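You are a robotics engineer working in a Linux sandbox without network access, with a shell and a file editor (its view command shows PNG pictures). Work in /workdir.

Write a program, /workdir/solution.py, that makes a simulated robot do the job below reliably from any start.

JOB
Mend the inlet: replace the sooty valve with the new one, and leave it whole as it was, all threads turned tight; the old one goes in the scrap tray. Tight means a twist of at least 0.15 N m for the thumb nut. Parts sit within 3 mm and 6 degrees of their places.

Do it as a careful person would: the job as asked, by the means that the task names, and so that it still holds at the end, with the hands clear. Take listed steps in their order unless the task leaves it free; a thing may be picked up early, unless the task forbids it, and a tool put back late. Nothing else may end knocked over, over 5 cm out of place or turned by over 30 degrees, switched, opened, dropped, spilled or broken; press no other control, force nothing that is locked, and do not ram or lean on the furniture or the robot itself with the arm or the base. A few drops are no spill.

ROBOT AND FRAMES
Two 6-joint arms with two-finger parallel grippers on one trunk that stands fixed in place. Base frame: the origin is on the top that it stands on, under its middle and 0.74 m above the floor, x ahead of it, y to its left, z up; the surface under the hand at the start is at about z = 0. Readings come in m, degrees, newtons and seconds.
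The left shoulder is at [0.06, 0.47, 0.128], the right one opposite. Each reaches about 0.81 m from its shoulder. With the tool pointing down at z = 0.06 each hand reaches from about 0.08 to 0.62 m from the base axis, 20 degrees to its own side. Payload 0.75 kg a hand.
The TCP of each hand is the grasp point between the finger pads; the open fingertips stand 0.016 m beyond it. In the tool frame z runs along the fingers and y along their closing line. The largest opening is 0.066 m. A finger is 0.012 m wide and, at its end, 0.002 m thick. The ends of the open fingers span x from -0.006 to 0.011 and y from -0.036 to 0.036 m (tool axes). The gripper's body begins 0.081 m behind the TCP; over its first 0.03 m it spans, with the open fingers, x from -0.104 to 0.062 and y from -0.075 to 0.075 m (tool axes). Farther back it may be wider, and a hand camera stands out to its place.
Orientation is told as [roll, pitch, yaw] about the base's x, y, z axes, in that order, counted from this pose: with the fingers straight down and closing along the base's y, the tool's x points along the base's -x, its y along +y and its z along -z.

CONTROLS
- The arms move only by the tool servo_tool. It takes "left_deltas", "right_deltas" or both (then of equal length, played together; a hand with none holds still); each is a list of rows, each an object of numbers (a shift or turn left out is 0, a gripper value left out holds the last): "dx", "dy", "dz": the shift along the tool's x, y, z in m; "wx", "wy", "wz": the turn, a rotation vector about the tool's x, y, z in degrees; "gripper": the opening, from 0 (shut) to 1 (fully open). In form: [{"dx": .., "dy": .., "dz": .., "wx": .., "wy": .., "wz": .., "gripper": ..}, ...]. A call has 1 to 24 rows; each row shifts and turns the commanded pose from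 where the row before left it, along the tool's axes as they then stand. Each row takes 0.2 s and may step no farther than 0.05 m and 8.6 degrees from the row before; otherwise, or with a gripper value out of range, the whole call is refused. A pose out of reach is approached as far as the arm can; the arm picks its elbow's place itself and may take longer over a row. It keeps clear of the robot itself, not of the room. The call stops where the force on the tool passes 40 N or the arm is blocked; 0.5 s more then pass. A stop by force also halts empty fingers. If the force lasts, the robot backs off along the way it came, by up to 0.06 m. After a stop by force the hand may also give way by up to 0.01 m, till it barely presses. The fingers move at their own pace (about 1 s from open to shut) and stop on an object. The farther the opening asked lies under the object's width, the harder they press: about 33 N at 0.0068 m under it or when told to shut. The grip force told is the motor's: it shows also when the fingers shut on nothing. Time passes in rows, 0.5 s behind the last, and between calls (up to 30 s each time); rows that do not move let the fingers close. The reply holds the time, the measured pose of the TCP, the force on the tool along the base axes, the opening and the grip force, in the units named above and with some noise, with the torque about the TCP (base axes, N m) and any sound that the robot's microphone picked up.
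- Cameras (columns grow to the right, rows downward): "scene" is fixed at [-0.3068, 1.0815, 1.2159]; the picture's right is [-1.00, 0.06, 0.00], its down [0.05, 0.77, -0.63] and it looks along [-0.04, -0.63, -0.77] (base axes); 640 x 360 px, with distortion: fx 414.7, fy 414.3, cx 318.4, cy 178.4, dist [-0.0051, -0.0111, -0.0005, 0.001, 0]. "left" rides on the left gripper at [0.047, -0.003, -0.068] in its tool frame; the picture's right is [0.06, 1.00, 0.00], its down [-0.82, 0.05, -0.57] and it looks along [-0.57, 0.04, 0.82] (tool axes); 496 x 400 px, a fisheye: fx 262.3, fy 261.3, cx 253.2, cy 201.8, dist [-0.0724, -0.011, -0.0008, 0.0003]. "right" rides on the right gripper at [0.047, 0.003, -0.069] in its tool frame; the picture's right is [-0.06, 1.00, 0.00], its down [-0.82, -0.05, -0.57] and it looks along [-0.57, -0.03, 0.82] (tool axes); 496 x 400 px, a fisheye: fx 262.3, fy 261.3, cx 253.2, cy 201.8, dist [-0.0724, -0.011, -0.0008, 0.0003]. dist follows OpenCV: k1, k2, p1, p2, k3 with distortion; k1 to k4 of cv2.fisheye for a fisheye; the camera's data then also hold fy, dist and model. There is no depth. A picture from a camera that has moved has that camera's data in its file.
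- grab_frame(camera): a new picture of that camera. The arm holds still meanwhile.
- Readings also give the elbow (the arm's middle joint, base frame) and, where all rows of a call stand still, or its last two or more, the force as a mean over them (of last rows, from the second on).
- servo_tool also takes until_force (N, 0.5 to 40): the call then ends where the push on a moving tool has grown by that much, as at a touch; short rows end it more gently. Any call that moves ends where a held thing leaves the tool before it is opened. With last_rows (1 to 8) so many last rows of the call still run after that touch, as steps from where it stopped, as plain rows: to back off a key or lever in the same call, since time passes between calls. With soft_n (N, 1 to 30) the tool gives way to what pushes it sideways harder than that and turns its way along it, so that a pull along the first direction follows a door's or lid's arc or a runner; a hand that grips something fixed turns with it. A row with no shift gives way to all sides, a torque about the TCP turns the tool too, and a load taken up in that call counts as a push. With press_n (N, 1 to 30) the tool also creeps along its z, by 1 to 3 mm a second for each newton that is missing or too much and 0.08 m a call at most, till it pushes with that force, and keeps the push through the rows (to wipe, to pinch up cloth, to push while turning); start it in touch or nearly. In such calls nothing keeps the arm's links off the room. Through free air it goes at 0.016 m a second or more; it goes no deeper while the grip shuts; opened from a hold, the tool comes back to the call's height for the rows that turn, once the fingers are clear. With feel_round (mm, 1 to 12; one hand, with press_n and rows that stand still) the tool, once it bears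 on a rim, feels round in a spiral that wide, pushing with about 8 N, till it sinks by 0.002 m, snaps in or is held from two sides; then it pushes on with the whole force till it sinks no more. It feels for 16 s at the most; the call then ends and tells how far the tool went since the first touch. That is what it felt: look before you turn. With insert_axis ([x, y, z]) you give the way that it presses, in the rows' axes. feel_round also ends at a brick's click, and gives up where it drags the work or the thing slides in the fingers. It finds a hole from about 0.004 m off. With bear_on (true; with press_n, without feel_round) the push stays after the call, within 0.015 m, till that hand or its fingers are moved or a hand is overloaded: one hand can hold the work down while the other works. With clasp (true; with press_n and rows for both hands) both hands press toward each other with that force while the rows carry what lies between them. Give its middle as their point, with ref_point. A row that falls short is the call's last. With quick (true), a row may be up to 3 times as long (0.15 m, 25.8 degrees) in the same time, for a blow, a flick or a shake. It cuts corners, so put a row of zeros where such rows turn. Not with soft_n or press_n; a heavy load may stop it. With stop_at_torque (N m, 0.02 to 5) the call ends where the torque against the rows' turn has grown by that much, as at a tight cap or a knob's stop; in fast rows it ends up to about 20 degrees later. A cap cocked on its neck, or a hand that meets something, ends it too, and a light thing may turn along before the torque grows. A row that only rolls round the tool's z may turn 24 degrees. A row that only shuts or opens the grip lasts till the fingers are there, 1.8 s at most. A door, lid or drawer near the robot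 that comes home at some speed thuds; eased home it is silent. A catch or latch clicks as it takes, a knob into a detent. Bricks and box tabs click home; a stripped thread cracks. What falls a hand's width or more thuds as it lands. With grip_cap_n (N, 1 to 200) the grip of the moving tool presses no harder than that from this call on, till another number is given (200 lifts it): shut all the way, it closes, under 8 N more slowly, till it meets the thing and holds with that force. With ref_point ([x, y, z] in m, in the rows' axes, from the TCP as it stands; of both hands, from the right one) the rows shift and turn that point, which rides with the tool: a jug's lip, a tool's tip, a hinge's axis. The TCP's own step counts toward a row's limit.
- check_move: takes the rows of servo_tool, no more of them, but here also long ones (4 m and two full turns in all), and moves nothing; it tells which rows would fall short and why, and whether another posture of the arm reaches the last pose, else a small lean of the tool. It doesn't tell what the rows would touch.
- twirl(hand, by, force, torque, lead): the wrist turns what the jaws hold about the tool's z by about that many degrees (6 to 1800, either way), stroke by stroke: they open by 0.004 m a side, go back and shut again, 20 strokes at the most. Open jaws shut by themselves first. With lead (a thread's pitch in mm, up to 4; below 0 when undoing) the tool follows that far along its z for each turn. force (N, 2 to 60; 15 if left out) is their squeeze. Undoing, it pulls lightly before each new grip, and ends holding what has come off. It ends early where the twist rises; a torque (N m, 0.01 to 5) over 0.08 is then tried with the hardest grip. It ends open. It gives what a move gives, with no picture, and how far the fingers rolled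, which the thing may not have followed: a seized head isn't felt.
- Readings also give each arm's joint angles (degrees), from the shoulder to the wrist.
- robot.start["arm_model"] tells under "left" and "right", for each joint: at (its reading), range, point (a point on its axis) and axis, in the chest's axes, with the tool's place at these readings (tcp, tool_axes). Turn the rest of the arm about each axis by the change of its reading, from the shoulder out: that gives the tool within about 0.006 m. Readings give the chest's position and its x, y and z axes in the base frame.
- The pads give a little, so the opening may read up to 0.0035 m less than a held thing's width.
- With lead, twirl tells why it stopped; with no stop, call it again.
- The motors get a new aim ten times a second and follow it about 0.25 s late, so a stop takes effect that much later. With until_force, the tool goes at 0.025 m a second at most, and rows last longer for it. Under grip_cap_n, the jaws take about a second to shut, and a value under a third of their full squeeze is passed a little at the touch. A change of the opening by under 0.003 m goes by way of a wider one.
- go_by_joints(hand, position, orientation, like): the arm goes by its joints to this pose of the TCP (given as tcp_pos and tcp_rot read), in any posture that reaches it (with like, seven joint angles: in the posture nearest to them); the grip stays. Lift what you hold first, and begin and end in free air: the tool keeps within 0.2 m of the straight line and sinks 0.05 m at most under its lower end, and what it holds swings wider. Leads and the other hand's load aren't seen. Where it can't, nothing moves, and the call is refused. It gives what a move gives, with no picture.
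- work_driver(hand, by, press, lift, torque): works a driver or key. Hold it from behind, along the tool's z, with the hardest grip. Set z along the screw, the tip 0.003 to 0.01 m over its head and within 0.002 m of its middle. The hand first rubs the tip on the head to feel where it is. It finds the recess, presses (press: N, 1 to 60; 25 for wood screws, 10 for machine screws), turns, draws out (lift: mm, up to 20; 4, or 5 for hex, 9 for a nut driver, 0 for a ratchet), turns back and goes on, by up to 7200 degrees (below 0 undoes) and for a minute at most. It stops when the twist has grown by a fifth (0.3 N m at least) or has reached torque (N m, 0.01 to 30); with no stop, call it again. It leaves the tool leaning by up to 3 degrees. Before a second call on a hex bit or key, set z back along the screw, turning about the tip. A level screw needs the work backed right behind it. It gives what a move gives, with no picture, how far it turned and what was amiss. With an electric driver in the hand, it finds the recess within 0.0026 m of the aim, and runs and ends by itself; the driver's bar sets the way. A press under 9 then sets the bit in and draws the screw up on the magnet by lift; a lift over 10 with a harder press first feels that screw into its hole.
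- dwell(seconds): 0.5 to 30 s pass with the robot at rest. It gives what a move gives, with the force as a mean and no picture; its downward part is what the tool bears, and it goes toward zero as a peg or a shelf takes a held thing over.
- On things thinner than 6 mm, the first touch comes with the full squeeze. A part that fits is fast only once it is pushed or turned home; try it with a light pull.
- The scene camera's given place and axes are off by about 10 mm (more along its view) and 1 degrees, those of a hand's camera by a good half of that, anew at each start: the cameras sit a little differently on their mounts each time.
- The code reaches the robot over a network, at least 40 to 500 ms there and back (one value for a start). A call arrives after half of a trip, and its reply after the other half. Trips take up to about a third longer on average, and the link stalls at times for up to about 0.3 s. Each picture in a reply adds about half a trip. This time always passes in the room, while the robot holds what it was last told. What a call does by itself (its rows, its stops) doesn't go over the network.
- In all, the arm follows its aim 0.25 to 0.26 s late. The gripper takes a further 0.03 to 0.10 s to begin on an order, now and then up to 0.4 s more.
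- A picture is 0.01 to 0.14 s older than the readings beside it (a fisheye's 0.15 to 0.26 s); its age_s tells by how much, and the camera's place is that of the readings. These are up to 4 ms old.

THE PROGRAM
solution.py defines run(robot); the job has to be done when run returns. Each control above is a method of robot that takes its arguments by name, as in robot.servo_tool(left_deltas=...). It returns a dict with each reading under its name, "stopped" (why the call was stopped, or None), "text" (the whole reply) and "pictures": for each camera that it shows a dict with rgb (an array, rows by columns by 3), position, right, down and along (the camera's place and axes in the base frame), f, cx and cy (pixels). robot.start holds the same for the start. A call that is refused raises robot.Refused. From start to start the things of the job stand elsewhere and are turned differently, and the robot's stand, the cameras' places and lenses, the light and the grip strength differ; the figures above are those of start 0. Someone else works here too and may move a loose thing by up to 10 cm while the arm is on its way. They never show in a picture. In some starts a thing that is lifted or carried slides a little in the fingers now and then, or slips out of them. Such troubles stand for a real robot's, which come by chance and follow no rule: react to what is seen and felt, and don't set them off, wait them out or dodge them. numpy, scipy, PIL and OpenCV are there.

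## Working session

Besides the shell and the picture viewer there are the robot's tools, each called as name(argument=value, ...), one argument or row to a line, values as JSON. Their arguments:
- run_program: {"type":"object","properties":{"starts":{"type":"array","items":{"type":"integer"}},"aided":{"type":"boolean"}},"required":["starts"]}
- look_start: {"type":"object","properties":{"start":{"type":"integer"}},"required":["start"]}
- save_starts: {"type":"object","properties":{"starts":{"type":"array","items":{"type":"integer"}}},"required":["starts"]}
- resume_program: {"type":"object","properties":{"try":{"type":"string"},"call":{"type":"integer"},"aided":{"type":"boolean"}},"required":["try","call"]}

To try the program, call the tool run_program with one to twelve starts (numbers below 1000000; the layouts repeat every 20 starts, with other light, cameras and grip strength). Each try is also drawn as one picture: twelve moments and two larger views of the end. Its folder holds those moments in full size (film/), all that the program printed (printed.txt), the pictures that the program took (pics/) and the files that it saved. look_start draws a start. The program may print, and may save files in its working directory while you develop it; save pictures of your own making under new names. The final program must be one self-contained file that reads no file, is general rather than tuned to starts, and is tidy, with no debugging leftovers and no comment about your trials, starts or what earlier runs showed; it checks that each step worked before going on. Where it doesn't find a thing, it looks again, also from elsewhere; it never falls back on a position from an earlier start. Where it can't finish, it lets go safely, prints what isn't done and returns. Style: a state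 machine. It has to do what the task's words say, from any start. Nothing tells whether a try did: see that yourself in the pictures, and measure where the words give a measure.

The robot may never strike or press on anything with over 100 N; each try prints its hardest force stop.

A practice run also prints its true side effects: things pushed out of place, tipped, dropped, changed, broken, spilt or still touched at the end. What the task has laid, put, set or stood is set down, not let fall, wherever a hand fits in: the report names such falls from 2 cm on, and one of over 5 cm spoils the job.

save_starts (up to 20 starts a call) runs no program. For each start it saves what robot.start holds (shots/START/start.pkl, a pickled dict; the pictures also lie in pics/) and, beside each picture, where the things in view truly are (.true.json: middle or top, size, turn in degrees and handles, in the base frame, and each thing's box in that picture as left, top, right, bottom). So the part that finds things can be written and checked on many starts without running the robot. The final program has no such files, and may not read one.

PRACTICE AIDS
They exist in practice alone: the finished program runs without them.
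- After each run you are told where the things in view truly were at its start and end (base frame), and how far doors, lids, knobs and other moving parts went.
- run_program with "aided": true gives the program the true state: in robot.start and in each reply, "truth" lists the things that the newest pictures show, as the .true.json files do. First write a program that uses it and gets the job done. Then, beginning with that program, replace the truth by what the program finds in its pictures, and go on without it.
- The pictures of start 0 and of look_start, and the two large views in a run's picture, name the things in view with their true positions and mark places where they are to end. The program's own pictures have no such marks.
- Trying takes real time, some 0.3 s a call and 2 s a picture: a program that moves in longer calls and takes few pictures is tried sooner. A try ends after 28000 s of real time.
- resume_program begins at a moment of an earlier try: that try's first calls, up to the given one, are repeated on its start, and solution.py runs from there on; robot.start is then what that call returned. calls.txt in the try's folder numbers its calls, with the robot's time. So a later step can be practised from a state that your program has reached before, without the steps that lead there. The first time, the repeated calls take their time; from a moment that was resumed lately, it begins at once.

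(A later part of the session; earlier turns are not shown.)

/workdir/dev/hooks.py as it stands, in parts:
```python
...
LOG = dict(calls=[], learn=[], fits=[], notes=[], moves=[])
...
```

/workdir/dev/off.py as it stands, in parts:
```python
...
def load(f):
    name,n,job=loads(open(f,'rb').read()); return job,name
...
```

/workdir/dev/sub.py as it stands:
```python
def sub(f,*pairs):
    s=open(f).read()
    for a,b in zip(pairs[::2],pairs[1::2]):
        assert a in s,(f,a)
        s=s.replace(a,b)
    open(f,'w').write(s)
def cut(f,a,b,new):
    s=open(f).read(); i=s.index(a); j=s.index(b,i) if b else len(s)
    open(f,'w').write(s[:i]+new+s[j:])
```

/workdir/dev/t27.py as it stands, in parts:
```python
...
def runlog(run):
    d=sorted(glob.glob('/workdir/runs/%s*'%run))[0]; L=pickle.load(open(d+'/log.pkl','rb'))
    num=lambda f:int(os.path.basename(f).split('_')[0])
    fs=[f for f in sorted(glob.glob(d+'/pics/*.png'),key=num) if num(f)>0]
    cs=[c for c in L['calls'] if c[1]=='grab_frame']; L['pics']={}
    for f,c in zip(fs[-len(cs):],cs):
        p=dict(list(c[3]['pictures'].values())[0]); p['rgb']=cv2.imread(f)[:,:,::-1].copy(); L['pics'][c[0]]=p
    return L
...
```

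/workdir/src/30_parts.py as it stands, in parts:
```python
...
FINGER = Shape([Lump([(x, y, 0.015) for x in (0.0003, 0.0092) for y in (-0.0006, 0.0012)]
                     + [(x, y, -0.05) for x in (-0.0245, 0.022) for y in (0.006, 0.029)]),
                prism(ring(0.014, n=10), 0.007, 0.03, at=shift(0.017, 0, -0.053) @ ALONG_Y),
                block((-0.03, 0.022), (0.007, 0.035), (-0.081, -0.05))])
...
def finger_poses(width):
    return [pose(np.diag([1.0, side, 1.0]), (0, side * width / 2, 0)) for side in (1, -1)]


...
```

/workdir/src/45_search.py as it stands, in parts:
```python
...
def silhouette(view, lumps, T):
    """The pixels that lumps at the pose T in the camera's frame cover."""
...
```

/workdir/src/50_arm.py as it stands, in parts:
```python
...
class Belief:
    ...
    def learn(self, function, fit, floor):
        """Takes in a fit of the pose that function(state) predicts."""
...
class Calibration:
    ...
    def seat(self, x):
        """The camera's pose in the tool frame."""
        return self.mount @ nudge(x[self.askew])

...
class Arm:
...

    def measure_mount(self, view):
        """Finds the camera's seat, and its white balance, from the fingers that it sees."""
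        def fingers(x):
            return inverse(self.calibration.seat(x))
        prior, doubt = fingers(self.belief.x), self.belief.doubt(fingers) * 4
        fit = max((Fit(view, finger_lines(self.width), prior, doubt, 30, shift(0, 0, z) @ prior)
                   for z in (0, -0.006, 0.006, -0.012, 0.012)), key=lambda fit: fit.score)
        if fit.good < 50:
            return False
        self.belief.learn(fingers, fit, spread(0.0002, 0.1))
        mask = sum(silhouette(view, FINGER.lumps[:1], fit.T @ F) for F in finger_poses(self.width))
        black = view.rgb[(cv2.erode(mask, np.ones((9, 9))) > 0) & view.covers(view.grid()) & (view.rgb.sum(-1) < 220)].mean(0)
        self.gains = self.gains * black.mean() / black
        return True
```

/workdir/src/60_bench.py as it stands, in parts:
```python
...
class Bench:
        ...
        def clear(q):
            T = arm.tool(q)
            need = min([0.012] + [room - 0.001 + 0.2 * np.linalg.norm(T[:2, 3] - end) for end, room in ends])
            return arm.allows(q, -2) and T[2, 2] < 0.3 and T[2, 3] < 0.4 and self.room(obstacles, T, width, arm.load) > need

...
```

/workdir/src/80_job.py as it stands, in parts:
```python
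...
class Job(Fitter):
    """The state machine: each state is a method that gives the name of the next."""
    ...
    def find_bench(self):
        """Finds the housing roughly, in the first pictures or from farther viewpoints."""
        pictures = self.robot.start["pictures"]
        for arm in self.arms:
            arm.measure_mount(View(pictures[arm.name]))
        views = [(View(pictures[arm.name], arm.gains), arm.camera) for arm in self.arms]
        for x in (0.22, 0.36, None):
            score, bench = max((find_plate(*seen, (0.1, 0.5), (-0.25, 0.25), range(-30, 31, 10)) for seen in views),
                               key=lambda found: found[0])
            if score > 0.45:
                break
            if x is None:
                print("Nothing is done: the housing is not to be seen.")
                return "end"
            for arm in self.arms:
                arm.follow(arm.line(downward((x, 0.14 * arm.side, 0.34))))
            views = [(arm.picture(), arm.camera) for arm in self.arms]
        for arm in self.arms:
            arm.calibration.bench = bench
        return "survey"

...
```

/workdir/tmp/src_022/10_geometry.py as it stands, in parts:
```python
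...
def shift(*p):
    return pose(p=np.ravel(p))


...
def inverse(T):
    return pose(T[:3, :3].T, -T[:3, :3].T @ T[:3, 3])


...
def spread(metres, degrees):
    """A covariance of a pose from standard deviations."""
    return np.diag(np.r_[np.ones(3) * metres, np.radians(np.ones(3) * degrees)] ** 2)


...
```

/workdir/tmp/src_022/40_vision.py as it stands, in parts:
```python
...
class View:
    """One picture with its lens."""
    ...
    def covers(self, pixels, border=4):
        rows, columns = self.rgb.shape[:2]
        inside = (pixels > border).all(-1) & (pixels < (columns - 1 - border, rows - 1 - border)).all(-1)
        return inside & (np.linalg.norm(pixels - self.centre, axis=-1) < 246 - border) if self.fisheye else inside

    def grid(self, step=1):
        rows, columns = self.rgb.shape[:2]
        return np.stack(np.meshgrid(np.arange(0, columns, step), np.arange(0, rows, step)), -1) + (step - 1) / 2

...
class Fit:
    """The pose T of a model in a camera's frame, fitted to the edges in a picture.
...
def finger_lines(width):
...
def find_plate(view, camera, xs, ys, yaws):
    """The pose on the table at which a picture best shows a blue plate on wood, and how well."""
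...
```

run_program(
  starts=[65,66,67,68,69,70,71,72,73,74,75,76],
  aided=true,
)

```text
start 65: the program ran to its end; ended at 1454 s after 592 calls; force stops 0; side effects: none; picture: runs/024_start65/film.png
truly, at the start (base frame, m): new valve middle [0.292, 0.114, 0.03], turned 158.0 degrees; inlet manifold middle [0.295, -0.03, 0.13], turned -90.0 degrees; thumb nut middle [0.31, 0.008, 0.135], turned -90.0 degrees; thumb nut middle [0.31, -0.068, 0.135], turned -90.0 degrees; sooty valve middle [0.31, -0.03, 0.094], turned -90.0 degrees; scrap tray top [0.26, -0.205, 0.016], turned -90.0 degrees; inlet housing middle [0.31, -0.03, 0.07], turned -90.0 degrees; scrap tray middle [0.26, -0.205, 0.027], turned -90.0 degrees; reed valve board middle [0.31, -0.03, 0.021], turned -90.0 degrees; reed valve leaflet middle [0.566, -0.026, 0.133], turned -92.0 degrees
truly, at the end (base frame, m): new valve middle [0.31, -0.03, 0.094], turned 90.0 degrees; inlet manifold middle [0.296, -0.03, 0.13], turned -90.0 degrees; thumb nut middle [0.31, 0.009, 0.135], turned 117.0 degrees; thumb nut middle [0.31, -0.067, 0.135], turned 47.0 degrees; sooty valve middle [0.261, -0.204, 0.033], turned -90.0 degrees; scrap tray top [0.261, -0.205, 0.016], turned -90.0 degrees; scrap tray middle [0.261, -0.205, 0.027], turned -90.0 degrees; workshop manual middle [0.555, -0.43, 0.009], turned -84.0 degrees; mug middle [0.6, -0.6, 0.048], turned -130.0 degrees
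fit_valve: dropped the new valve
fit_manifold: dropped the manifold
Done: the new valve is in, both nuts are tight and the sooty valve lies in the scrap tray.
calls 592 pics 105 cpu 232

start 66: the program ran to its end; ended at 1057 s after 318 calls; force stops 0; side effects: none; picture: runs/024_start66/film.png
truly, at the start (base frame, m): new valve middle [0.246, 0.077, 0.029], turned 74.0 degrees; inlet manifold middle [0.345, 0.02, 0.13], turned -90.0 degrees; thumb nut middle [0.36, 0.058, 0.135], turned -90.0 degrees; thumb nut middle [0.36, -0.018, 0.135], turned -90.0 degrees; sooty valve middle [0.36, 0.02, 0.094], turned -90.0 degrees; scrap tray top [0.31, -0.155, 0.016], turned -90.0 degrees; scrap tray middle [0.31, -0.155, 0.027], turned -90.0 degrees; inlet housing middle [0.36, 0.02, 0.07], turned -90.0 degrees; reed valve board middle [0.36, 0.02, 0.021], turned -90.0 degrees; reed valve leaflet middle [0.608, -0.001, 0.133], turned -94.0 degrees
truly, at the end (base frame, m): new valve middle [0.361, 0.036, 0.121], turned 90.0 degrees; inlet manifold middle [0.15, 0.297, 0.019], turned -91.0 degrees; thumb nut middle [0.359, 0.35, 0.018], turned -46.0 degrees; thumb nut middle [0.197, -0.136, 0.018], turned -2.0 degrees; sooty valve middle [0.311, -0.154, 0.033], turned -89.0 degrees; scrap tray top [0.31, -0.155, 0.016], turned -90.0 degrees; scrap tray middle [0.31, -0.155, 0.027], turned -90.0 degrees; workshop manual middle [0.605, -0.38, 0.009], turned -84.0 degrees; mug middle [0.65, -0.55, 0.048], turned -130.0 degrees
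lift_manifold: the manifold is not seen where it was set down
fit_valve: dropped the new valve
survey: the housing is not seen
survey: the housing is not seen
survey: the housing is not seen
survey: the housing is not seen
survey: the housing is not seen
survey: the housing is not seen
Not finished: the new valve is not fitted; the manifold is not on its seat; the nuts have not both been tightened
calls 318 pics 67 cpu 193

start 67: the program ran to its end; ended at 1242 s after 551 calls; force stops 0; side effects: none; picture: runs/024_start67/film.png
truly, at the start (base frame, m): new valve middle [0.229, 0.235, 0.021], turned 174.0 degrees; inlet manifold middle [0.196, -0.03, 0.13], turned -90.0 degrees; thumb nut middle [0.21, 0.008, 0.135], turned -90.0 degrees; thumb nut middle [0.21, -0.068, 0.135], turned -90.0 degrees; sooty valve middle [0.21, -0.03, 0.094], turned -90.0 degrees; scrap tray top [0.16, -0.205, 0.016], turned -90.0 degrees; reed valve leaflet middle [0.455, -0.088, 0.133], turned -92.0 degrees; inlet housing middle [0.21, -0.03, 0.07], turned -90.0 degrees; reed valve board middle [0.21, -0.03, 0.021], turned -90.0 degrees; scrap tray middle [0.16, -0.205, 0.027], turned -90.0 degrees; workshop manual middle [0.455, -0.43, 0.009], turned -84.0 degrees
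truly, at the end (base frame, m): new valve middle [0.21, -0.031, 0.094], turned -90.0 degrees; inlet manifold middle [0.195, -0.029, 0.13], turned -90.0 degrees; thumb nut middle [0.21, 0.008, 0.135], turned -126.0 degrees; thumb nut middle [0.21, -0.068, 0.135], turned -148.0 degrees; sooty valve middle [0.16, -0.204, 0.033], turned -90.0 degrees; scrap tray top [0.16, -0.204, 0.016], turned -90.0 degrees; workshop manual middle [0.455, -0.43, 0.009], turned -84.0 degrees; mug middle [0.5, -0.6, 0.048], turned -130.0 degrees; scrap tray middle [0.16, -0.204, 0.027], turned -90.0 degrees
fit_valve: dropped the new valve
start_nut: dropped the thumb nut
Done: the new valve is in, both nuts are tight and the sooty valve lies in the scrap tray.
calls 551 pics 103 cpu 157

start 68: the program ran to its end; ended at 1211 s after 301 calls; force stops 0; side effects: none; picture: runs/024_start68/film.png
truly, at the start (base frame, m): new valve middle [0.236, 0.267, 0.029], turned 106.0 degrees; inlet manifold middle [0.295, 0.02, 0.13], turned -90.0 degrees; thumb nut middle [0.31, 0.058, 0.135], turned -90.0 degrees; thumb nut middle [0.31, -0.018, 0.135], turned -90.0 degrees; sooty valve middle [0.31, 0.02, 0.094], turned -90.0 degrees; scrap tray top [0.26, -0.155, 0.016], turned -90.0 degrees; inlet housing middle [0.31, 0.02, 0.07], turned -90.0 degrees; scrap tray middle [0.26, -0.155, 0.027], turned -90.0 degrees; reed valve board middle [0.31, 0.02, 0.021], turned -90.0 degrees; reed valve leaflet middle [0.56, 0.017, 0.133], turned -93.0 degrees
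truly, at the end (base frame, m): new valve middle [0.236, 0.267, 0.029], turned 106.0 degrees; inlet manifold middle [0.468, 0.154, 0.037], turned -90.0 degrees; thumb nut middle [0.101, 0.22, 0.018], turned -11.0 degrees; thumb nut middle [0.382, -0.136, 0.03], turned -3.0 degrees; sooty valve middle [0.31, 0.02, 0.095], turned -89.0 degrees; scrap tray top [0.26, -0.155, 0.016], turned -90.0 degrees; workshop manual middle [0.555, -0.38, 0.009], turned -84.0 degrees; mug middle [0.6, -0.55, 0.048], turned -130.0 degrees; scrap tray middle [0.26, -0.155, 0.027], turned -90.0 degrees
lift_manifold: dropped the manifold
search: the manifold is nowhere to be seen
Not finished: the sooty valve is not in the scrap tray; the new valve is not fitted; the manifold is not on its seat; the nuts have not both been tightened
calls 301 pics 72 cpu 464

start 69: the program ran to its end; ended at 1898 s after 632 calls; force stops 4, the hardest at 41 N; side effects: none; picture: runs/024_start69/film.png
truly, at the start (base frame, m): new valve middle [0.112, 0.092, 0.017], turned -166.0 degrees; inlet manifold middle [0.245, 0.02, 0.13], turned -90.0 degrees; thumb nut middle [0.26, 0.058, 0.135], turned -90.0 degrees; thumb nut middle [0.26, -0.018, 0.135], turned -90.0 degrees; sooty valve middle [0.26, 0.02, 0.094], turned -90.0 degrees; scrap tray top [0.21, -0.155, 0.016], turned -90.0 degrees; inlet housing middle [0.26, 0.02, 0.07], turned -90.0 degrees; scrap tray middle [0.21, -0.155, 0.027], turned -90.0 degrees; reed valve board middle [0.26, 0.02, 0.021], turned -90.0 degrees; reed valve leaflet middle [0.505, 0.022, 0.133], turned -93.0 degrees
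truly, at the end (base frame, m): new valve middle [0.261, 0.02, 0.121], turned -90.0 degrees; inlet manifold middle [0.182, -0.293, 0.019], turned -133.0 degrees; thumb nut middle [0.26, 0.348, 0.018], turned 25.0 degrees; thumb nut middle [0.329, -0.139, 0.03], turned -74.0 degrees; sooty valve middle [0.211, -0.154, 0.033], turned -89.0 degrees; scrap tray top [0.211, -0.155, 0.016], turned -90.0 degrees; workshop manual middle [0.505, -0.38, 0.009], turned -84.0 degrees; mug middle [0.55, -0.55, 0.048], turned -130.0 degrees; scrap tray middle [0.211, -0.155, 0.027], turned -90.0 degrees
lift_manifold: dropped the manifold
fit_valve: dropped the new valve
fit_manifold: the manifold is not seen in the other hand
fit_manifold: the right arm was stopped: stopped in row 10 (right hand): the force on the tool passed its limit at 40 N (the readings are from after the stop); the commanded pose is now the measured one
fit_manifold: the right arm was stopped: stopped in row 4 (right hand): the force on the tool passed its limit at 40 N (the readings are from after the stop); the commanded pose is now the measured one
fit_manifold: the right arm was stopped: stopped in row 9 (right hand): the force on the tool passed its limit at 41 N (the readings are from after the stop); the commanded pose is now the measured one
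rearrange: no hand can get at the manifold as it lies
rearrange: no hand can get at the manifold as it lies
rearrange: no hand can get at the manifold as it lies
rearrange: no hand can get at the manifold as it lies
rearrange: no hand can get at the manifold as it lies
rearrange: no hand can get at the manifold as it lies
Not finished: the manifold is not on its seat; the nuts have not both been tightened
calls 632 pics 146 cpu 457

start 70: the program ran to its end; ended at 1454 s after 604 calls; force stops 0; side effects: none; picture: runs/024_start70/film.png
truly, at the start (base frame, m): new valve middle [0.38, 0.165, 0.024], turned 30.0 degrees; inlet manifold middle [0.345, 0.02, 0.13], turned -90.0 degrees; thumb nut middle [0.36, 0.058, 0.135], turned -90.0 degrees; thumb nut middle [0.36, -0.018, 0.135], turned -90.0 degrees; sooty valve middle [0.36, 0.02, 0.094], turned -90.0 degrees; scrap tray top [0.31, -0.155, 0.016], turned -90.0 degrees; scrap tray middle [0.31, -0.155, 0.027], turned -90.0 degrees; inlet housing middle [0.36, 0.02, 0.07], turned -90.0 degrees; reed valve board middle [0.36, 0.02, 0.021], turned -90.0 degrees; reed valve leaflet middle [0.614, 0.015, 0.133], turned -89.0 degrees
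truly, at the end (base frame, m): new valve middle [0.359, 0.02, 0.094], turned 90.0 degrees; inlet manifold middle [0.346, 0.021, 0.13], turned -90.0 degrees; thumb nut middle [0.36, 0.059, 0.135], turned 110.0 degrees; thumb nut middle [0.36, -0.017, 0.135], turned 112.0 degrees; sooty valve middle [0.31, -0.153, 0.033], turned -91.0 degrees; scrap tray top [0.307, -0.155, 0.016], turned -91.0 degrees; scrap tray middle [0.307, -0.155, 0.027], turned -91.0 degrees; workshop manual middle [0.605, -0.38, 0.009], turned -84.0 degrees; mug middle [0.65, -0.55, 0.048], turned -130.0 degrees
lift_manifold: dropped the manifold
fit_valve: dropped the new valve
Done: the new valve is in, both nuts are tight and the sooty valve lies in the scrap tray.
calls 604 pics 111 cpu 202

start 71: the program ran to its end; ended at 819 s after 365 calls; force stops 9, the hardest at 53 N; side effects: none; picture: runs/024_start71/film.png
truly, at the start (base frame, m): new valve middle [0.086, 0.134, 0.012], turned -92.0 degrees; inlet manifold middle [0.246, -0.03, 0.13], turned -90.0 degrees; thumb nut middle [0.26, 0.008, 0.135], turned -90.0 degrees; thumb nut middle [0.26, -0.068, 0.135], turned -90.0 degrees; sooty valve middle [0.26, -0.03, 0.094], turned -90.0 degrees; scrap tray top [0.21, -0.205, 0.016], turned -90.0 degrees; inlet housing middle [0.26, -0.03, 0.07], turned -90.0 degrees; scrap tray middle [0.21, -0.205, 0.027], turned -90.0 degrees; reed valve board middle [0.26, -0.03, 0.021], turned -90.0 degrees; reed valve leaflet middle [0.508, -0.009, 0.133], turned -91.0 degrees; workshop manual middle [0.505, -0.43, 0.009], turned -84.0 degrees
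truly, at the end (base frame, m): new valve middle [0.26, -0.03, 0.095], turned -90.0 degrees; inlet manifold middle [0.111, 0.205, 0.027], turned -179.0 degrees; thumb nut middle [0.262, 0.3, 0.018], turned 2.0 degrees; thumb nut middle [0.33, -0.19, 0.03], turned -136.0 degrees; sooty valve middle [0.212, -0.204, 0.033], turned -90.0 degrees; scrap tray top [0.211, -0.206, 0.016], turned -90.0 degrees; workshop manual middle [0.505, -0.43, 0.009], turned -84.0 degrees; mug middle [0.55, -0.6, 0.048], turned -130.0 degrees; scrap tray middle [0.211, -0.206, 0.027], turned -90.0 degrees
fit_valve: dropped the new valve
rearrange: the left arm was stopped: stopped in row 4 (left hand): the force on the tool passed its limit at 42 N (the readings are from after the stop); the commanded pose is now the measured one
recover: the left arm was stopped: stopped in row 3 (left hand): the force on the tool passed its limit at 48 N (the readings are from after the stop); the commanded pose is now the measured one
recover: the left arm was stopped: stopped in row 3 (left hand): the force on the tool passed its limit at 48 N (the readings are from after the stop); the commanded pose is now the measured one
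recover: the left arm was stopped: stopped in row 6 (left hand): the force on the tool passed its limit at 40 N (the readings are from after the stop); the commanded pose is now the measured one
recover: the left arm was stopped: stopped in row 3 (left hand): the force on the tool passed its limit at 46 N (the readings are from after the stop); the commanded pose is now the measured one
recover: the left arm was stopped: stopped in row 3 (left hand): the force on the tool passed its limit at 53 N (the readings are from after the stop); the commanded pose is now the measured one
recover: the left arm was stopped: stopped in row 6 (left hand): the force on the tool passed its limit at 40 N (the readings are from after the stop); the commanded pose is now the measured one
Not finished: the manifold is not on its seat; the nuts have not both been tightened
calls 365 pics 65 cpu 117

start 72: the program ran to its end; ended at 1655 s after 445 calls; force stops 0; side effects: none; picture: runs/024_start72/film.png
truly, at the start (base frame, m): new valve middle [0.15, 0.164, 0.012], turned -130.0 degrees; inlet manifold middle [0.295, -0.08, 0.13], turned -90.0 degrees; thumb nut middle [0.31, -0.042, 0.135], turned -90.0 degrees; thumb nut middle [0.31, -0.118, 0.135], turned -90.0 degrees; sooty valve middle [0.31, -0.08, 0.094], turned -90.0 degrees; scrap tray top [0.26, -0.255, 0.016], turned -90.0 degrees; scrap tray middle [0.26, -0.255, 0.027], turned -90.0 degrees; inlet housing middle [0.31, -0.08, 0.07], turned -90.0 degrees; reed valve board middle [0.31, -0.08, 0.021], turned -90.0 degrees; reed valve leaflet middle [0.559, -0.029, 0.133], turned -90.0 degrees; workshop manual middle [0.555, -0.48, 0.009], turned -84.0 degrees
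truly, at the end (base frame, m): new valve middle [0.311, -0.08, 0.095], turned -90.0 degrees; inlet manifold middle [0.236, -0.092, 0.05], turned -90.0 degrees; thumb nut middle [0.147, -0.198, 0.018], turned -72.0 degrees; thumb nut middle [0.382, -0.238, 0.03], turned -55.0 degrees; sooty valve middle [0.262, -0.254, 0.033], turned -90.0 degrees; scrap tray top [0.26, -0.255, 0.016], turned -90.0 degrees; scrap tray middle [0.26, -0.255, 0.027], turned -90.0 degrees; workshop manual middle [0.555, -0.48, 0.009], turned -84.0 degrees; mug middle [0.6, -0.65, 0.048], turned -130.0 degrees
fit_manifold: dropped the manifold
search: the manifold is nowhere to be seen
Not finished: the manifold is not on its seat; the nuts have not both been tightened
calls 445 pics 106 cpu 618

start 73: the program ran to its end; ended at 1483 s after 587 calls; force stops 0; side effects: none; picture: runs/024_start73/film.png
truly, at the start (base frame, m): new valve middle [0.154, 0.174, 0.012], turned 137.0 degrees; inlet manifold middle [0.295, 0.02, 0.13], turned -90.0 degrees; thumb nut middle [0.31, 0.058, 0.135], turned -90.0 degrees; thumb nut middle [0.31, -0.018, 0.135], turned -90.0 degrees; sooty valve middle [0.31, 0.02, 0.094], turned -90.0 degrees; scrap tray top [0.26, -0.155, 0.016], turned -90.0 degrees; scrap tray middle [0.26, -0.155, 0.027], turned -90.0 degrees; inlet housing middle [0.31, 0.02, 0.07], turned -90.0 degrees; reed valve board middle [0.31, 0.02, 0.021], turned -90.0 degrees; reed valve leaflet middle [0.545, 0.015, 0.133], turned -90.0 degrees
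truly, at the end (base frame, m): new valve middle [0.311, 0.02, 0.094], turned -90.0 degrees; inlet manifold middle [0.297, 0.019, 0.13], turned -90.0 degrees; thumb nut middle [0.311, 0.057, 0.135], turned 8.0 degrees; thumb nut middle [0.311, -0.019, 0.135], turned 59.0 degrees; sooty valve middle [0.261, -0.153, 0.033], turned -89.0 degrees; scrap tray top [0.261, -0.155, 0.016], turned -90.0 degrees; workshop manual middle [0.555, -0.38, 0.009], turned -84.0 degrees; mug middle [0.6, -0.55, 0.048], turned -130.0 degrees; scrap tray middle [0.261, -0.155, 0.027], turned -90.0 degrees
scrap_old: the scrap tray is not where it was
fit_valve: dropped the new valve
fit_manifold: dropped the manifold
Done: the new valve is in, both nuts are tight and the sooty valve lies in the scrap tray.
calls 587 pics 105 cpu 191

start 74: the program ran to its end; ended at 1495 s after 608 calls; force stops 0; side effects: none; picture: runs/024_start74/film.png
truly, at the start (base frame, m): new valve middle [0.204, 0.168, 0.029], turned 119.0 degrees; inlet manifold middle [0.296, -0.03, 0.13], turned -90.0 degrees; thumb nut middle [0.31, 0.008, 0.135], turned -90.0 degrees; thumb nut middle [0.31, -0.068, 0.135], turned -90.0 degrees; sooty valve middle [0.31, -0.03, 0.094], turned -90.0 degrees; scrap tray top [0.26, -0.205, 0.016], turned -90.0 degrees; inlet housing middle [0.31, -0.03, 0.07], turned -90.0 degrees; scrap tray middle [0.26, -0.205, 0.027], turned -90.0 degrees; reed valve board middle [0.31, -0.03, 0.021], turned -90.0 degrees; reed valve leaflet middle [0.57, 0.095, 0.133], turned -90.0 degrees
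truly, at the end (base frame, m): new valve middle [0.309, -0.031, 0.094], turned 90.0 degrees; inlet manifold middle [0.295, -0.031, 0.13], turned -90.0 degrees; thumb nut middle [0.31, -0.068, 0.135], turned 104.0 degrees; thumb nut middle [0.31, 0.008, 0.135], turned 125.0 degrees; sooty valve middle [0.261, -0.204, 0.033], turned -89.0 degrees; scrap tray top [0.26, -0.205, 0.016], turned -90.0 degrees; scrap tray middle [0.26, -0.205, 0.027], turned -90.0 degrees; workshop manual middle [0.555, -0.43, 0.009], turned -84.0 degrees; mug middle [0.6, -0.6, 0.048], turned -130.0 degrees
fit_valve: dropped the new valve
fit_manifold: dropped the manifold
fit_manifold: the manifold is not seen in the other hand
Done: the new valve is in, both nuts are tight and the sooty valve lies in the scrap tray.
calls 608 pics 113 cpu 227

start 75: the program ran to its end; ended at 243 s after 67 calls; force stops 0; side effects: none; picture: runs/024_start75/film.png
truly, at the start (base frame, m): new valve middle [0.223, 0.206, 0.024], turned -142.0 degrees; inlet manifold middle [0.246, -0.03, 0.13], turned -90.0 degrees; thumb nut middle [0.26, 0.008, 0.135], turned -90.0 degrees; thumb nut middle [0.26, -0.068, 0.135], turned -90.0 degrees; sooty valve middle [0.26, -0.03, 0.094], turned -90.0 degrees; scrap tray top [0.21, -0.205, 0.016], turned -90.0 degrees; inlet housing middle [0.26, -0.03, 0.07], turned -90.0 degrees; reed valve board middle [0.26, -0.03, 0.021], turned -90.0 degrees; reed valve leaflet middle [0.507, 0.008, 0.133], turned -91.0 degrees; scrap tray middle [0.21, -0.205, 0.027], turned -90.0 degrees
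truly, at the end (base frame, m): new valve middle [0.223, 0.206, 0.024], turned -142.0 degrees; inlet manifold middle [0.246, -0.03, 0.13], turned -90.0 degrees; thumb nut middle [0.26, 0.008, 0.135], turned -90.0 degrees; thumb nut middle [0.26, -0.068, 0.135], turned -90.0 degrees; sooty valve middle [0.26, -0.03, 0.094], turned -90.0 degrees; scrap tray top [0.21, -0.205, 0.016], turned -90.0 degrees; workshop manual middle [0.505, -0.43, 0.009], turned -84.0 degrees; mug middle [0.55, -0.6, 0.048], turned -130.0 degrees; scrap tray middle [0.21, -0.205, 0.027], turned -90.0 degrees
survey: the housing is not seen
survey: the housing is not seen
survey: the housing is not seen
survey: the housing is not seen
survey: the housing is not seen
survey: the housing is not seen
Not finished: the sooty valve is not in the scrap tray; the new valve is not fitted; the nuts have not both been tightened
calls 67 pics 18 cpu 45

start 76: the program ran to its end; ended at 1253 s after 301 calls; force stops 0; side effects: none; picture: runs/024_start76/film.png
truly, at the start (base frame, m): new valve middle [0.087, 0.05, 0.012], turned 100.0 degrees; inlet manifold middle [0.245, 0.02, 0.13], turned -90.0 degrees; thumb nut middle [0.26, 0.058, 0.135], turned -90.0 degrees; thumb nut middle [0.26, -0.018, 0.135], turned -90.0 degrees; sooty valve middle [0.26, 0.02, 0.094], turned -90.0 degrees; scrap tray top [0.21, -0.155, 0.016], turned -90.0 degrees; inlet housing middle [0.26, 0.02, 0.07], turned -90.0 degrees; scrap tray middle [0.21, -0.155, 0.027], turned -90.0 degrees; reed valve board middle [0.26, 0.02, 0.021], turned -90.0 degrees; reed valve leaflet middle [0.504, 0.045, 0.133], turned -91.0 degrees
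truly, at the end (base frame, m): new valve middle [0.087, 0.05, 0.012], turned 100.0 degrees; inlet manifold middle [0.379, 0.114, 0.032], turned 106.0 degrees; thumb nut middle [0.096, 0.258, 0.018], turned -2.0 degrees; thumb nut middle [0.334, -0.131, 0.021], turned -93.0 degrees; sooty valve middle [0.26, 0.019, 0.095], turned -90.0 degrees; scrap tray top [0.21, -0.155, 0.016], turned -90.0 degrees; workshop manual middle [0.505, -0.38, 0.009], turned -84.0 degrees; mug middle [0.55, -0.55, 0.048], turned -130.0 degrees; scrap tray middle [0.21, -0.155, 0.027], turned -90.0 degrees
lift_manifold: dropped the manifold
search: the manifold is nowhere to be seen
Not finished: the sooty valve is not in the scrap tray; the new valve is not fitted; the manifold is not on its seat; the nuts have not both been tightened
calls 301 pics 72 cpu 485
```

```bash
cd /workdir; head -30 runs/024_start75/notes.txt | cut -c1-160; python3 dev/show.py 024_start75 1-22 -c 3 -s 1 -m 1
```

```text
0 == find_bench
0 == survey
3 look r 186/207 corr [10.7 -6.6 2.6 1.6 3.3 -1.1] slid [0. 0. 0.] at [26 -76 242]
5 look r 215/241 corr [-0.1 -0.3 0.1 -0.2 0.1 -0.1] slid [0. 0. 0.] at [1 -60 197]
8 look l 69/218 69/218 69/218 corr [0. 0. 0. 0. 0. 0.] slid [0. 0. 0.] at [30 64 237]
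8 TROUBLE the housing is not seen
8 == recover
12 == survey
14 look r 195/223 corr [2.1 -1.6 -0.1 0. -0.1 0.] slid [0. 0. 0.] at [11 -61 234]
16 look r 218/240 corr [0.1 -0.2 0.1 -0.1 0. 0.] slid [0. 0. 0.] at [1 -59 198]
19 look l 75/213 78/213 76/213 corr [0. 0. 0. 0. 0. 0.] slid [0. 0. 0.] at [11 60 229]
19 TROUBLE the housing is not seen
19 == recover
23 == survey
25 look r 195/224 corr [2. -1.7 -0.3 0. 0. 0.1] slid [0. 0. 0.] at [10 -60 232]
27 look r 216/236 corr [0. -0.4 0.1 0. 0. -0.1] slid [0. 0. 0.] at [0 -59 200]
30 look l 76/213 77/213 75/213 corr [0. 0. 0. 0. 0. 0.] slid [0. 0. 0.] at [8 57 231]
30 TROUBLE the housing is not seen
30 == recover
34 == survey
36 look r 194/222 corr [-1.8 -1.4 -0.2 -0.1 0.1 0.1] slid [0. 0. 0.] at [10 -60 234]
38 look r 212/235 corr [-0.2 -0.3 0.4 0.1 0. 0.] slid [0. 0. 0.] at [1 -60 200]
41 look l 76/210 77/209 76/209 corr [0. 0. 0. 0. 0. 0.] slid [0. 0. 0.] at [10 61 233]
41 TROUBLE the housing is not seen
41 == recover
45 == survey
47 look r 189/223 corr [1.9 -1.9 -0.2 0. 0. 0.] slid [0. 0. 0.] at [11 -61 233]
49 look r 213/237 corr [0. -0.2 0.1 0. 0. 0.] slid [0. 0. 0.] at [0 -59 200]
52 look l 86/208 85/208 86/208 corr [0. 0. 0. 0. 0. 0.] slid [0. 0. 0.] at [14 57 234]
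52 TROUBLE the housing is not seen
```

View /workdir/tmp/m.png

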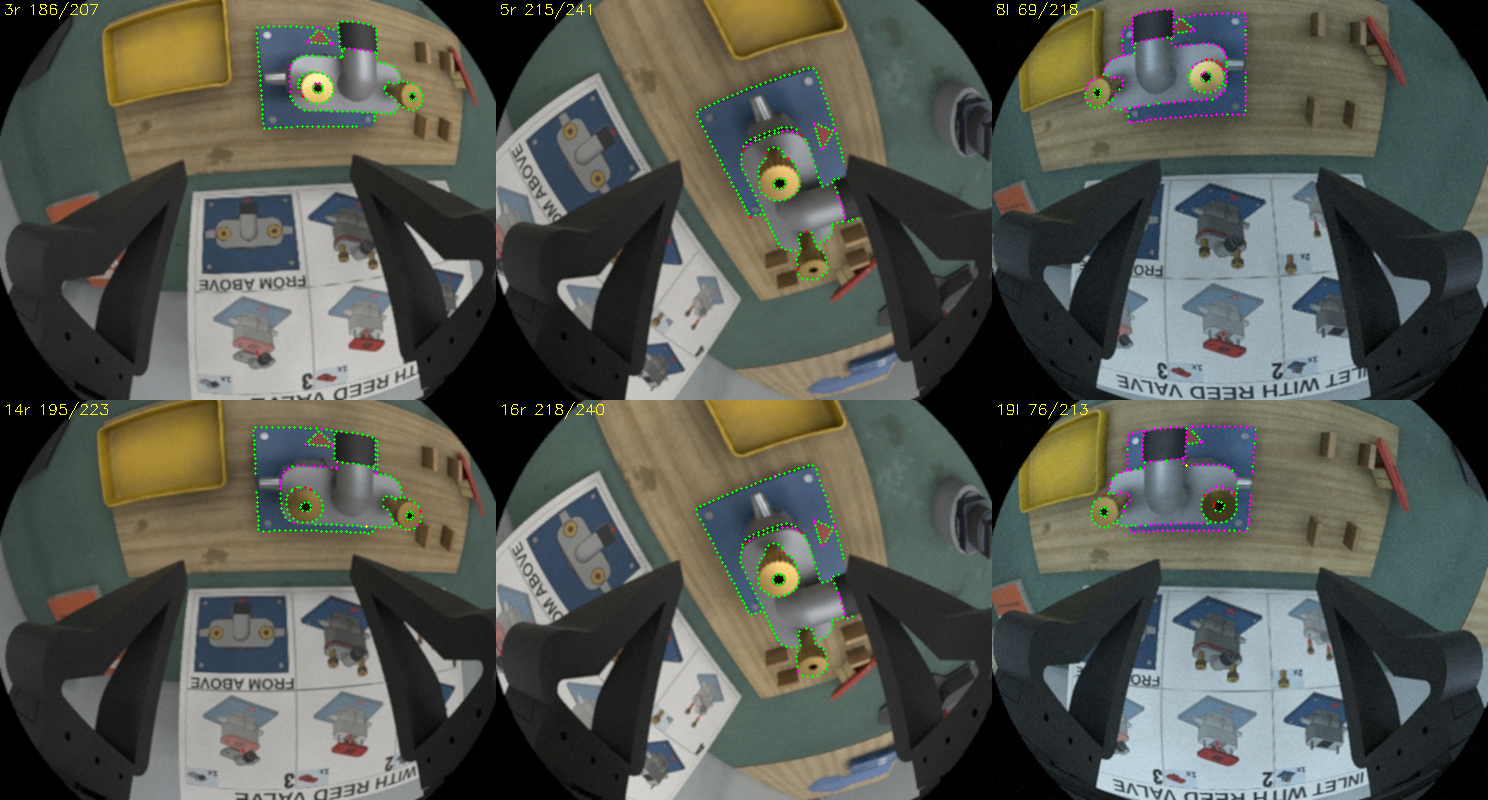

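```bash
cd /workdir/dev; cat > t29.py <<'EOF'
from t21 import *
L=runlog('024_start75'); job,_=load('/workdir/runs/024_start75/state_012.pkl')
print([a.gains for a in job.arms])
print([(f['good'],f['sought']) for f in L['fits'][:10]])
G=[]
for d in sorted(glob.glob('/workdir/runs/02[1234]_*')):
    job,_=load(sorted(glob.glob(d+'/state_*.pkl'))[1]); LL=pickle.load(open(d+'/log.pkl','rb'))
    g=[max(LL['fits'][i:i+5],key=lambda f:f['score'])['good'] for i in (0,5)]
    G.append('%s:%d,%d'%(d[-2:],*g))
print(' '.join(G))
EOF
python3 t29.py; ls ../runs/024_start75/pics | head -4; ls ../shots | tr '\n' ' '
```

```text
[1.0, array([1.0002, 0.9904, 1.0096], dtype=float32)]
[(23, np.int64(92)), (23, np.int64(92)), (23, np.int64(92)), (22, np.int64(92)), (23, np.int64(92)), (91, np.int64(92)), (91, np.int64(92)), (91, np.int64(92)), (91, np.int64(92)), (91, np.int64(92))]
13:90,87 14:89,85 15:89,85 16:91,92 17:82,86 18:89,92 19:92,90 20:91,92 22:90,78 23:91,91 26:85,86 30:91,81 41:84,87 42:92,87 43:84,90 44:91,92 45:90,91 46:69,67 47:92,91 48:91,91 49:91,92 50:87,84 51:91,92 52:92,91 53:92,89 54:92,91 55:90,90 56:90,90 57:91,86 58:89,88 59:92,91 60:87,64 61:88,91 62:90,81 63:89,92 64:87,89 65:92,92 66:48,92 67:92,86 68:87,90 69:87,91 70:87,85 71:90,90 72:92,81 73:91,92 74:92,92 75:23,91 76:88,91
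000_left.json
000_left.png
000_right.json
000_right.png
0 1 10 11 12 13 14 15 16 17 18 19 2 3 4 5 6 7 8 9 
```

save_starts(
  starts=[75,200,201,202,203,204,205,206,207,208,209,210,211,212,213,214,215,216,217,218],
)

```text
shots/75: start.pkl, pics/000_scene.true.json, pics/000_right.true.json, pics/000_left.true.json
shots/200: start.pkl, pics/000_scene.true.json, pics/000_right.true.json, pics/000_left.true.json
shots/201: start.pkl, pics/000_scene.true.json, pics/000_right.true.json, pics/000_left.true.json
shots/202: start.pkl, pics/000_scene.true.json, pics/000_right.true.json, pics/000_left.true.json
shots/203: start.pkl, pics/000_scene.true.json, pics/000_right.true.json, pics/000_left.true.json
shots/204: start.pkl, pics/000_scene.true.json, pics/000_right.true.json, pics/000_left.true.json
shots/205: start.pkl, pics/000_scene.true.json, pics/000_right.true.json, pics/000_left.true.json
shots/206: start.pkl, pics/000_scene.true.json, pics/000_right.true.json, pics/000_left.true.json
shots/207: start.pkl, pics/000_scene.true.json, pics/000_right.true.json, pics/000_left.true.json
shots/208: start.pkl, pics/000_scene.true.json, pics/000_right.true.json, pics/000_left.true.json
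shots/209: start.pkl, pics/000_scene.true.json, pics/000_right.true.json, pics/000_left.true.json
shots/210: start.pkl, pics/000_scene.true.json, pics/000_right.true.json, pics/000_left.true.json
shots/211: start.pkl, pics/000_scene.true.json, pics/000_right.true.json, pics/000_left.true.json
shots/212: start.pkl, pics/000_scene.true.json, pics/000_right.true.json, pics/000_left.true.json
shots/213: start.pkl, pics/000_scene.true.json, pics/000_right.true.json, pics/000_left.true.json
shots/214: start.pkl, pics/000_scene.true.json, pics/000_right.true.json, pics/000_left.true.json
shots/215: start.pkl, pics/000_scene.true.json, pics/000_right.true.json, pics/000_left.true.json
shots/216: start.pkl, pics/000_scene.true.json, pics/000_right.true.json, pics/000_left.true.json
shots/217: start.pkl, pics/000_scene.true.json, pics/000_right.true.json, pics/000_left.true.json
shots/218: start.pkl, pics/000_scene.true.json, pics/000_right.true.json, pics/000_left.true.json
```

save_starts(
  starts=[66,46,60,220,221,222,223,224,225,226,227,228,229,230,231,232,233,234,235,236],
)

```text
shots/66: start.pkl, pics/000_scene.true.json, pics/000_right.true.json, pics/000_left.true.json
shots/46: start.pkl, pics/000_scene.true.json, pics/000_right.true.json, pics/000_left.true.json
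shots/60: start.pkl, pics/000_scene.true.json, pics/000_right.true.json, pics/000_left.true.json
shots/220: start.pkl, pics/000_scene.true.json, pics/000_right.true.json, pics/000_left.true.json
shots/221: start.pkl, pics/000_scene.true.json, pics/000_right.true.json, pics/000_left.true.json
shots/222: start.pkl, pics/000_scene.true.json, pics/000_right.true.json, pics/000_left.true.json
shots/223: start.pkl, pics/000_scene.true.json, pics/000_right.true.json, pics/000_left.true.json
shots/224: start.pkl, pics/000_scene.true.json, pics/000_right.true.json, pics/000_left.true.json
shots/225: start.pkl, pics/000_scene.true.json, pics/000_right.true.json, pics/000_left.true.json
shots/226: start.pkl, pics/000_scene.true.json, pics/000_right.true.json, pics/000_left.true.json
shots/227: start.pkl, pics/000_scene.true.json, pics/000_right.true.json, pics/000_left.true.json
shots/228: start.pkl, pics/000_scene.true.json, pics/000_right.true.json, pics/000_left.true.json
shots/229: start.pkl, pics/000_scene.true.json, pics/000_right.true.json, pics/000_left.true.json
shots/230: start.pkl, pics/000_scene.true.json, pics/000_right.true.json, pics/000_left.true.json
shots/231: start.pkl, pics/000_scene.true.json, pics/000_right.true.json, pics/000_left.true.json
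shots/232: start.pkl, pics/000_scene.true.json, pics/000_right.true.json, pics/000_left.true.json
shots/233: start.pkl, pics/000_scene.true.json, pics/000_right.true.json, pics/000_left.true.json
shots/234: start.pkl, pics/000_scene.true.json, pics/000_right.true.json, pics/000_left.true.json
shots/235: start.pkl, pics/000_scene.true.json, pics/000_right.true.json, pics/000_left.true.json
shots/236: start.pkl, pics/000_scene.true.json, pics/000_right.true.json, pics/000_left.true.json
```

save_starts(
  starts=[240,241,242,243,244,245,246,247,248,249,250,251,252,253,254,255,256,257,258,259],
)

```text
shots/240: start.pkl, pics/000_scene.true.json, pics/000_right.true.json, pics/000_left.true.json
shots/241: start.pkl, pics/000_scene.true.json, pics/000_right.true.json, pics/000_left.true.json
shots/242: start.pkl, pics/000_scene.true.json, pics/000_right.true.json, pics/000_left.true.json
shots/243: start.pkl, pics/000_scene.true.json, pics/000_right.true.json, pics/000_left.true.json
shots/244: start.pkl, pics/000_scene.true.json, pics/000_right.true.json, pics/000_left.true.json
shots/245: start.pkl, pics/000_scene.true.json, pics/000_right.true.json, pics/000_left.true.json
shots/246: start.pkl, pics/000_scene.true.json, pics/000_right.true.json, pics/000_left.true.json
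shots/247: start.pkl, pics/000_scene.true.json, pics/000_right.true.json, pics/000_left.true.json
shots/248: start.pkl, pics/000_scene.true.json, pics/000_right.true.json, pics/000_left.true.json
shots/249: start.pkl, pics/000_scene.true.json, pics/000_right.true.json, pics/000_left.true.json
shots/250: start.pkl, pics/000_scene.true.json, pics/000_right.true.json, pics/000_left.true.json
shots/251: start.pkl, pics/000_scene.true.json, pics/000_right.true.json, pics/000_left.true.json
shots/252: start.pkl, pics/000_scene.true.json, pics/000_right.true.json, pics/000_left.true.json
shots/253: start.pkl, pics/000_scene.true.json, pics/000_right.true.json, pics/000_left.true.json
shots/254: start.pkl, pics/000_scene.true.json, pics/000_right.true.json, pics/000_left.true.json
shots/255: start.pkl, pics/000_scene.true.json, pics/000_right.true.json, pics/000_left.true.json
shots/256: start.pkl, pics/000_scene.true.json, pics/000_right.true.json, pics/000_left.true.json
shots/257: start.pkl, pics/000_scene.true.json, pics/000_right.true.json, pics/000_left.true.json
shots/258: start.pkl, pics/000_scene.true.json, pics/000_right.true.json, pics/000_left.true.json
shots/259: start.pkl, pics/000_scene.true.json, pics/000_right.true.json, pics/000_left.true.json
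```

save_starts(
  starts=[260,261,262,263,264,265,266,267,268,269,270,271,272,273,274,275,276,277,278,279],
)

```text
shots/260: start.pkl, pics/000_scene.true.json, pics/000_right.true.json, pics/000_left.true.json
shots/261: start.pkl, pics/000_scene.true.json, pics/000_right.true.json, pics/000_left.true.json
shots/262: start.pkl, pics/000_scene.true.json, pics/000_right.true.json, pics/000_left.true.json
shots/263: start.pkl, pics/000_scene.true.json, pics/000_right.true.json, pics/000_left.true.json
shots/264: start.pkl, pics/000_scene.true.json, pics/000_right.true.json, pics/000_left.true.json
shots/265: start.pkl, pics/000_scene.true.json, pics/000_right.true.json, pics/000_left.true.json
shots/266: start.pkl, pics/000_scene.true.json, pics/000_right.true.json, pics/000_left.true.json
shots/267: start.pkl, pics/000_scene.true.json, pics/000_right.true.json, pics/000_left.true.json
shots/268: start.pkl, pics/000_scene.true.json, pics/000_right.true.json, pics/000_left.true.json
shots/269: start.pkl, pics/000_scene.true.json, pics/000_right.true.json, pics/000_left.true.json
shots/270: start.pkl, pics/000_scene.true.json, pics/000_right.true.json, pics/000_left.true.json
shots/271: start.pkl, pics/000_scene.true.json, pics/000_right.true.json, pics/000_left.true.json
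shots/272: start.pkl, pics/000_scene.true.json, pics/000_right.true.json, pics/000_left.true.json
shots/273: start.pkl, pics/000_scene.true.json, pics/000_right.true.json, pics/000_left.true.json
shots/274: start.pkl, pics/000_scene.true.json, pics/000_right.true.json, pics/000_left.true.json
shots/275: start.pkl, pics/000_scene.true.json, pics/000_right.true.json, pics/000_left.true.json
shots/276: start.pkl, pics/000_scene.true.json, pics/000_right.true.json, pics/000_left.true.json
shots/277: start.pkl, pics/000_scene.true.json, pics/000_right.true.json, pics/000_left.true.json
shots/278: start.pkl, pics/000_scene.true.json, pics/000_right.true.json, pics/000_left.true.json
shots/279: start.pkl, pics/000_scene.true.json, pics/000_right.true.json, pics/000_left.true.json
```

```bash
cd /workdir; PYTHONPATH=dev python3 - <<'EOF'
from sub import *
cut('src/50_arm.py','    def measure_mount',None,'''    def balance(self, picture):
        """Sets the white balance by the black of the fingers."""
        view, back = View(picture), inverse(self.calibration.seat(self.belief.x))
        mask = sum(silhouette(view, FINGER.lumps[:1], back @ F) for F in finger_poses(self.width))
        black = view.rgb[(cv2.erode(mask, np.ones((9, 9))) > 0) & view.covers(view.grid())]
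        black = black[black.sum(1) < 1.5 * np.median(black.sum(1))].mean(0)
        self.gains = black.mean() / black

    def measure_mount(self, picture):
        """Finds the camera's seat from the fingers that it sees."""
        def fingers(x):
            return inverse(self.calibration.seat(x))

        self.balance(picture)
        prior, doubt = fingers(self.belief.x), self.belief.doubt(fingers) * 4
        fit = max((Fit(View(picture, self.gains), finger_lines(self.width), prior, doubt, 30, shift(0, 0, z) @ prior)
                   for z in (0, -0.006, 0.006, -0.012, 0.012)), key=lambda fit: fit.score)
        if fit.good >= 50:
            self.belief.learn(fingers, fit, spread(0.0002, 0.1))
            self.balance(picture)
        return fit.good >= 50
''')
sub('src/80_job.py','arm.measure_mount(View(pictures[arm.name]))','arm.measure_mount(pictures[arm.name])')
EOF
cd dev; cat > t39.py <<'EOF'
"""start-up on saved starts"""
from off import *
import json
rows=[]
for s in sorted(map(int,os.listdir('/workdir/shots')))[int(sys.argv[1])::2]:
    class R: start=pickle.load(open('/workdir/shots/%d/start.pkl'%s,'rb'))
    job=Job(R); r=[]
    for a in job.arms:
        p=R.start['pictures'][a.name]; a.balance(p); g0=a.gains; m=len(LOG['fits']); a.measure_mount(p); F=max(LOG['fits'][m:],key=lambda f:f['score'])
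        v=View(p,a.gains); sc,T=find_plate(v,a.camera,(0.1,.5),(-.25,.25),range(-30,31,10))
        r+=[F['good'],abs(g0/a.gains-1).max(),a.gains[0]/a.gains[2],a.gains[1],sc,np.median(v.rgb[v.covers(v.grid())].sum(-1))]
        for x in LOG.values(): x.clear()
    rows.append([s]+r)
np.save('/workdir/tmp/st%s.npy'%sys.argv[1],np.array(rows))
EOF
(OMP_NUM_THREADS=1 python3 t39.py 0 &  OMP_NUM_THREADS=1 python3 t39.py 1; wait); python3 - <<'EOF'
import numpy as np
np.set_printoptions(suppress=True,precision=3,linewidth=160)
A=np.vstack([np.load('/workdir/tmp/st%d.npy'%i) for i in (0,1)]); C=np.vstack([A[:,:7],A[:,[0,7,8,9,10,11,12]]])
print(len(A)); print(np.percentile(C[:,1:],[0,2,50,98,100],axis=0)); print(C[np.argsort(C[:,1])[:6]]); print(C[np.isin(C[:,0],[75,66])]); m=np.maximum(A[:,5],A[:,11]); print(np.sort(m)[:10])
EOF
```

```text
100
[[ 82.      0.      0.864   0.957   0.    208.993]
 [ 83.      0.      0.904   0.958   0.    214.757]
 [ 91.      0.002   1.044   0.979   0.753 268.676]
 [ 92.      0.005   1.225   0.999   0.857 330.821]
 [ 92.      0.011   1.29    1.001   0.889 340.099]]
[[230.     82.      0.003   1.076   0.971   0.745 264.358]
 [260.     82.      0.002   1.056   1.      0.589 238.781]
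 [ 11.     82.      0.001   0.987   0.978   0.831 257.141]
 [ 10.     83.      0.001   1.072   0.992   0.774 297.601]
 [240.     83.      0.      1.009   0.965   0.615 262.573]
 [ 10.     84.      0.      1.075   0.992   0.762 281.353]]
[[ 66.     91.      0.001   1.225   0.976   0.766 278.02 ]
 [ 75.     89.      0.002   1.246   0.97    0.741 271.867]
 [ 66.     92.      0.001   1.127   0.992   0.763 272.338]
 [ 75.     91.      0.001   0.99    0.99    0.836 255.997]]
[0.589 0.592 0.615 0.629 0.636 0.637 0.638 0.684 0.685 0.686]
```

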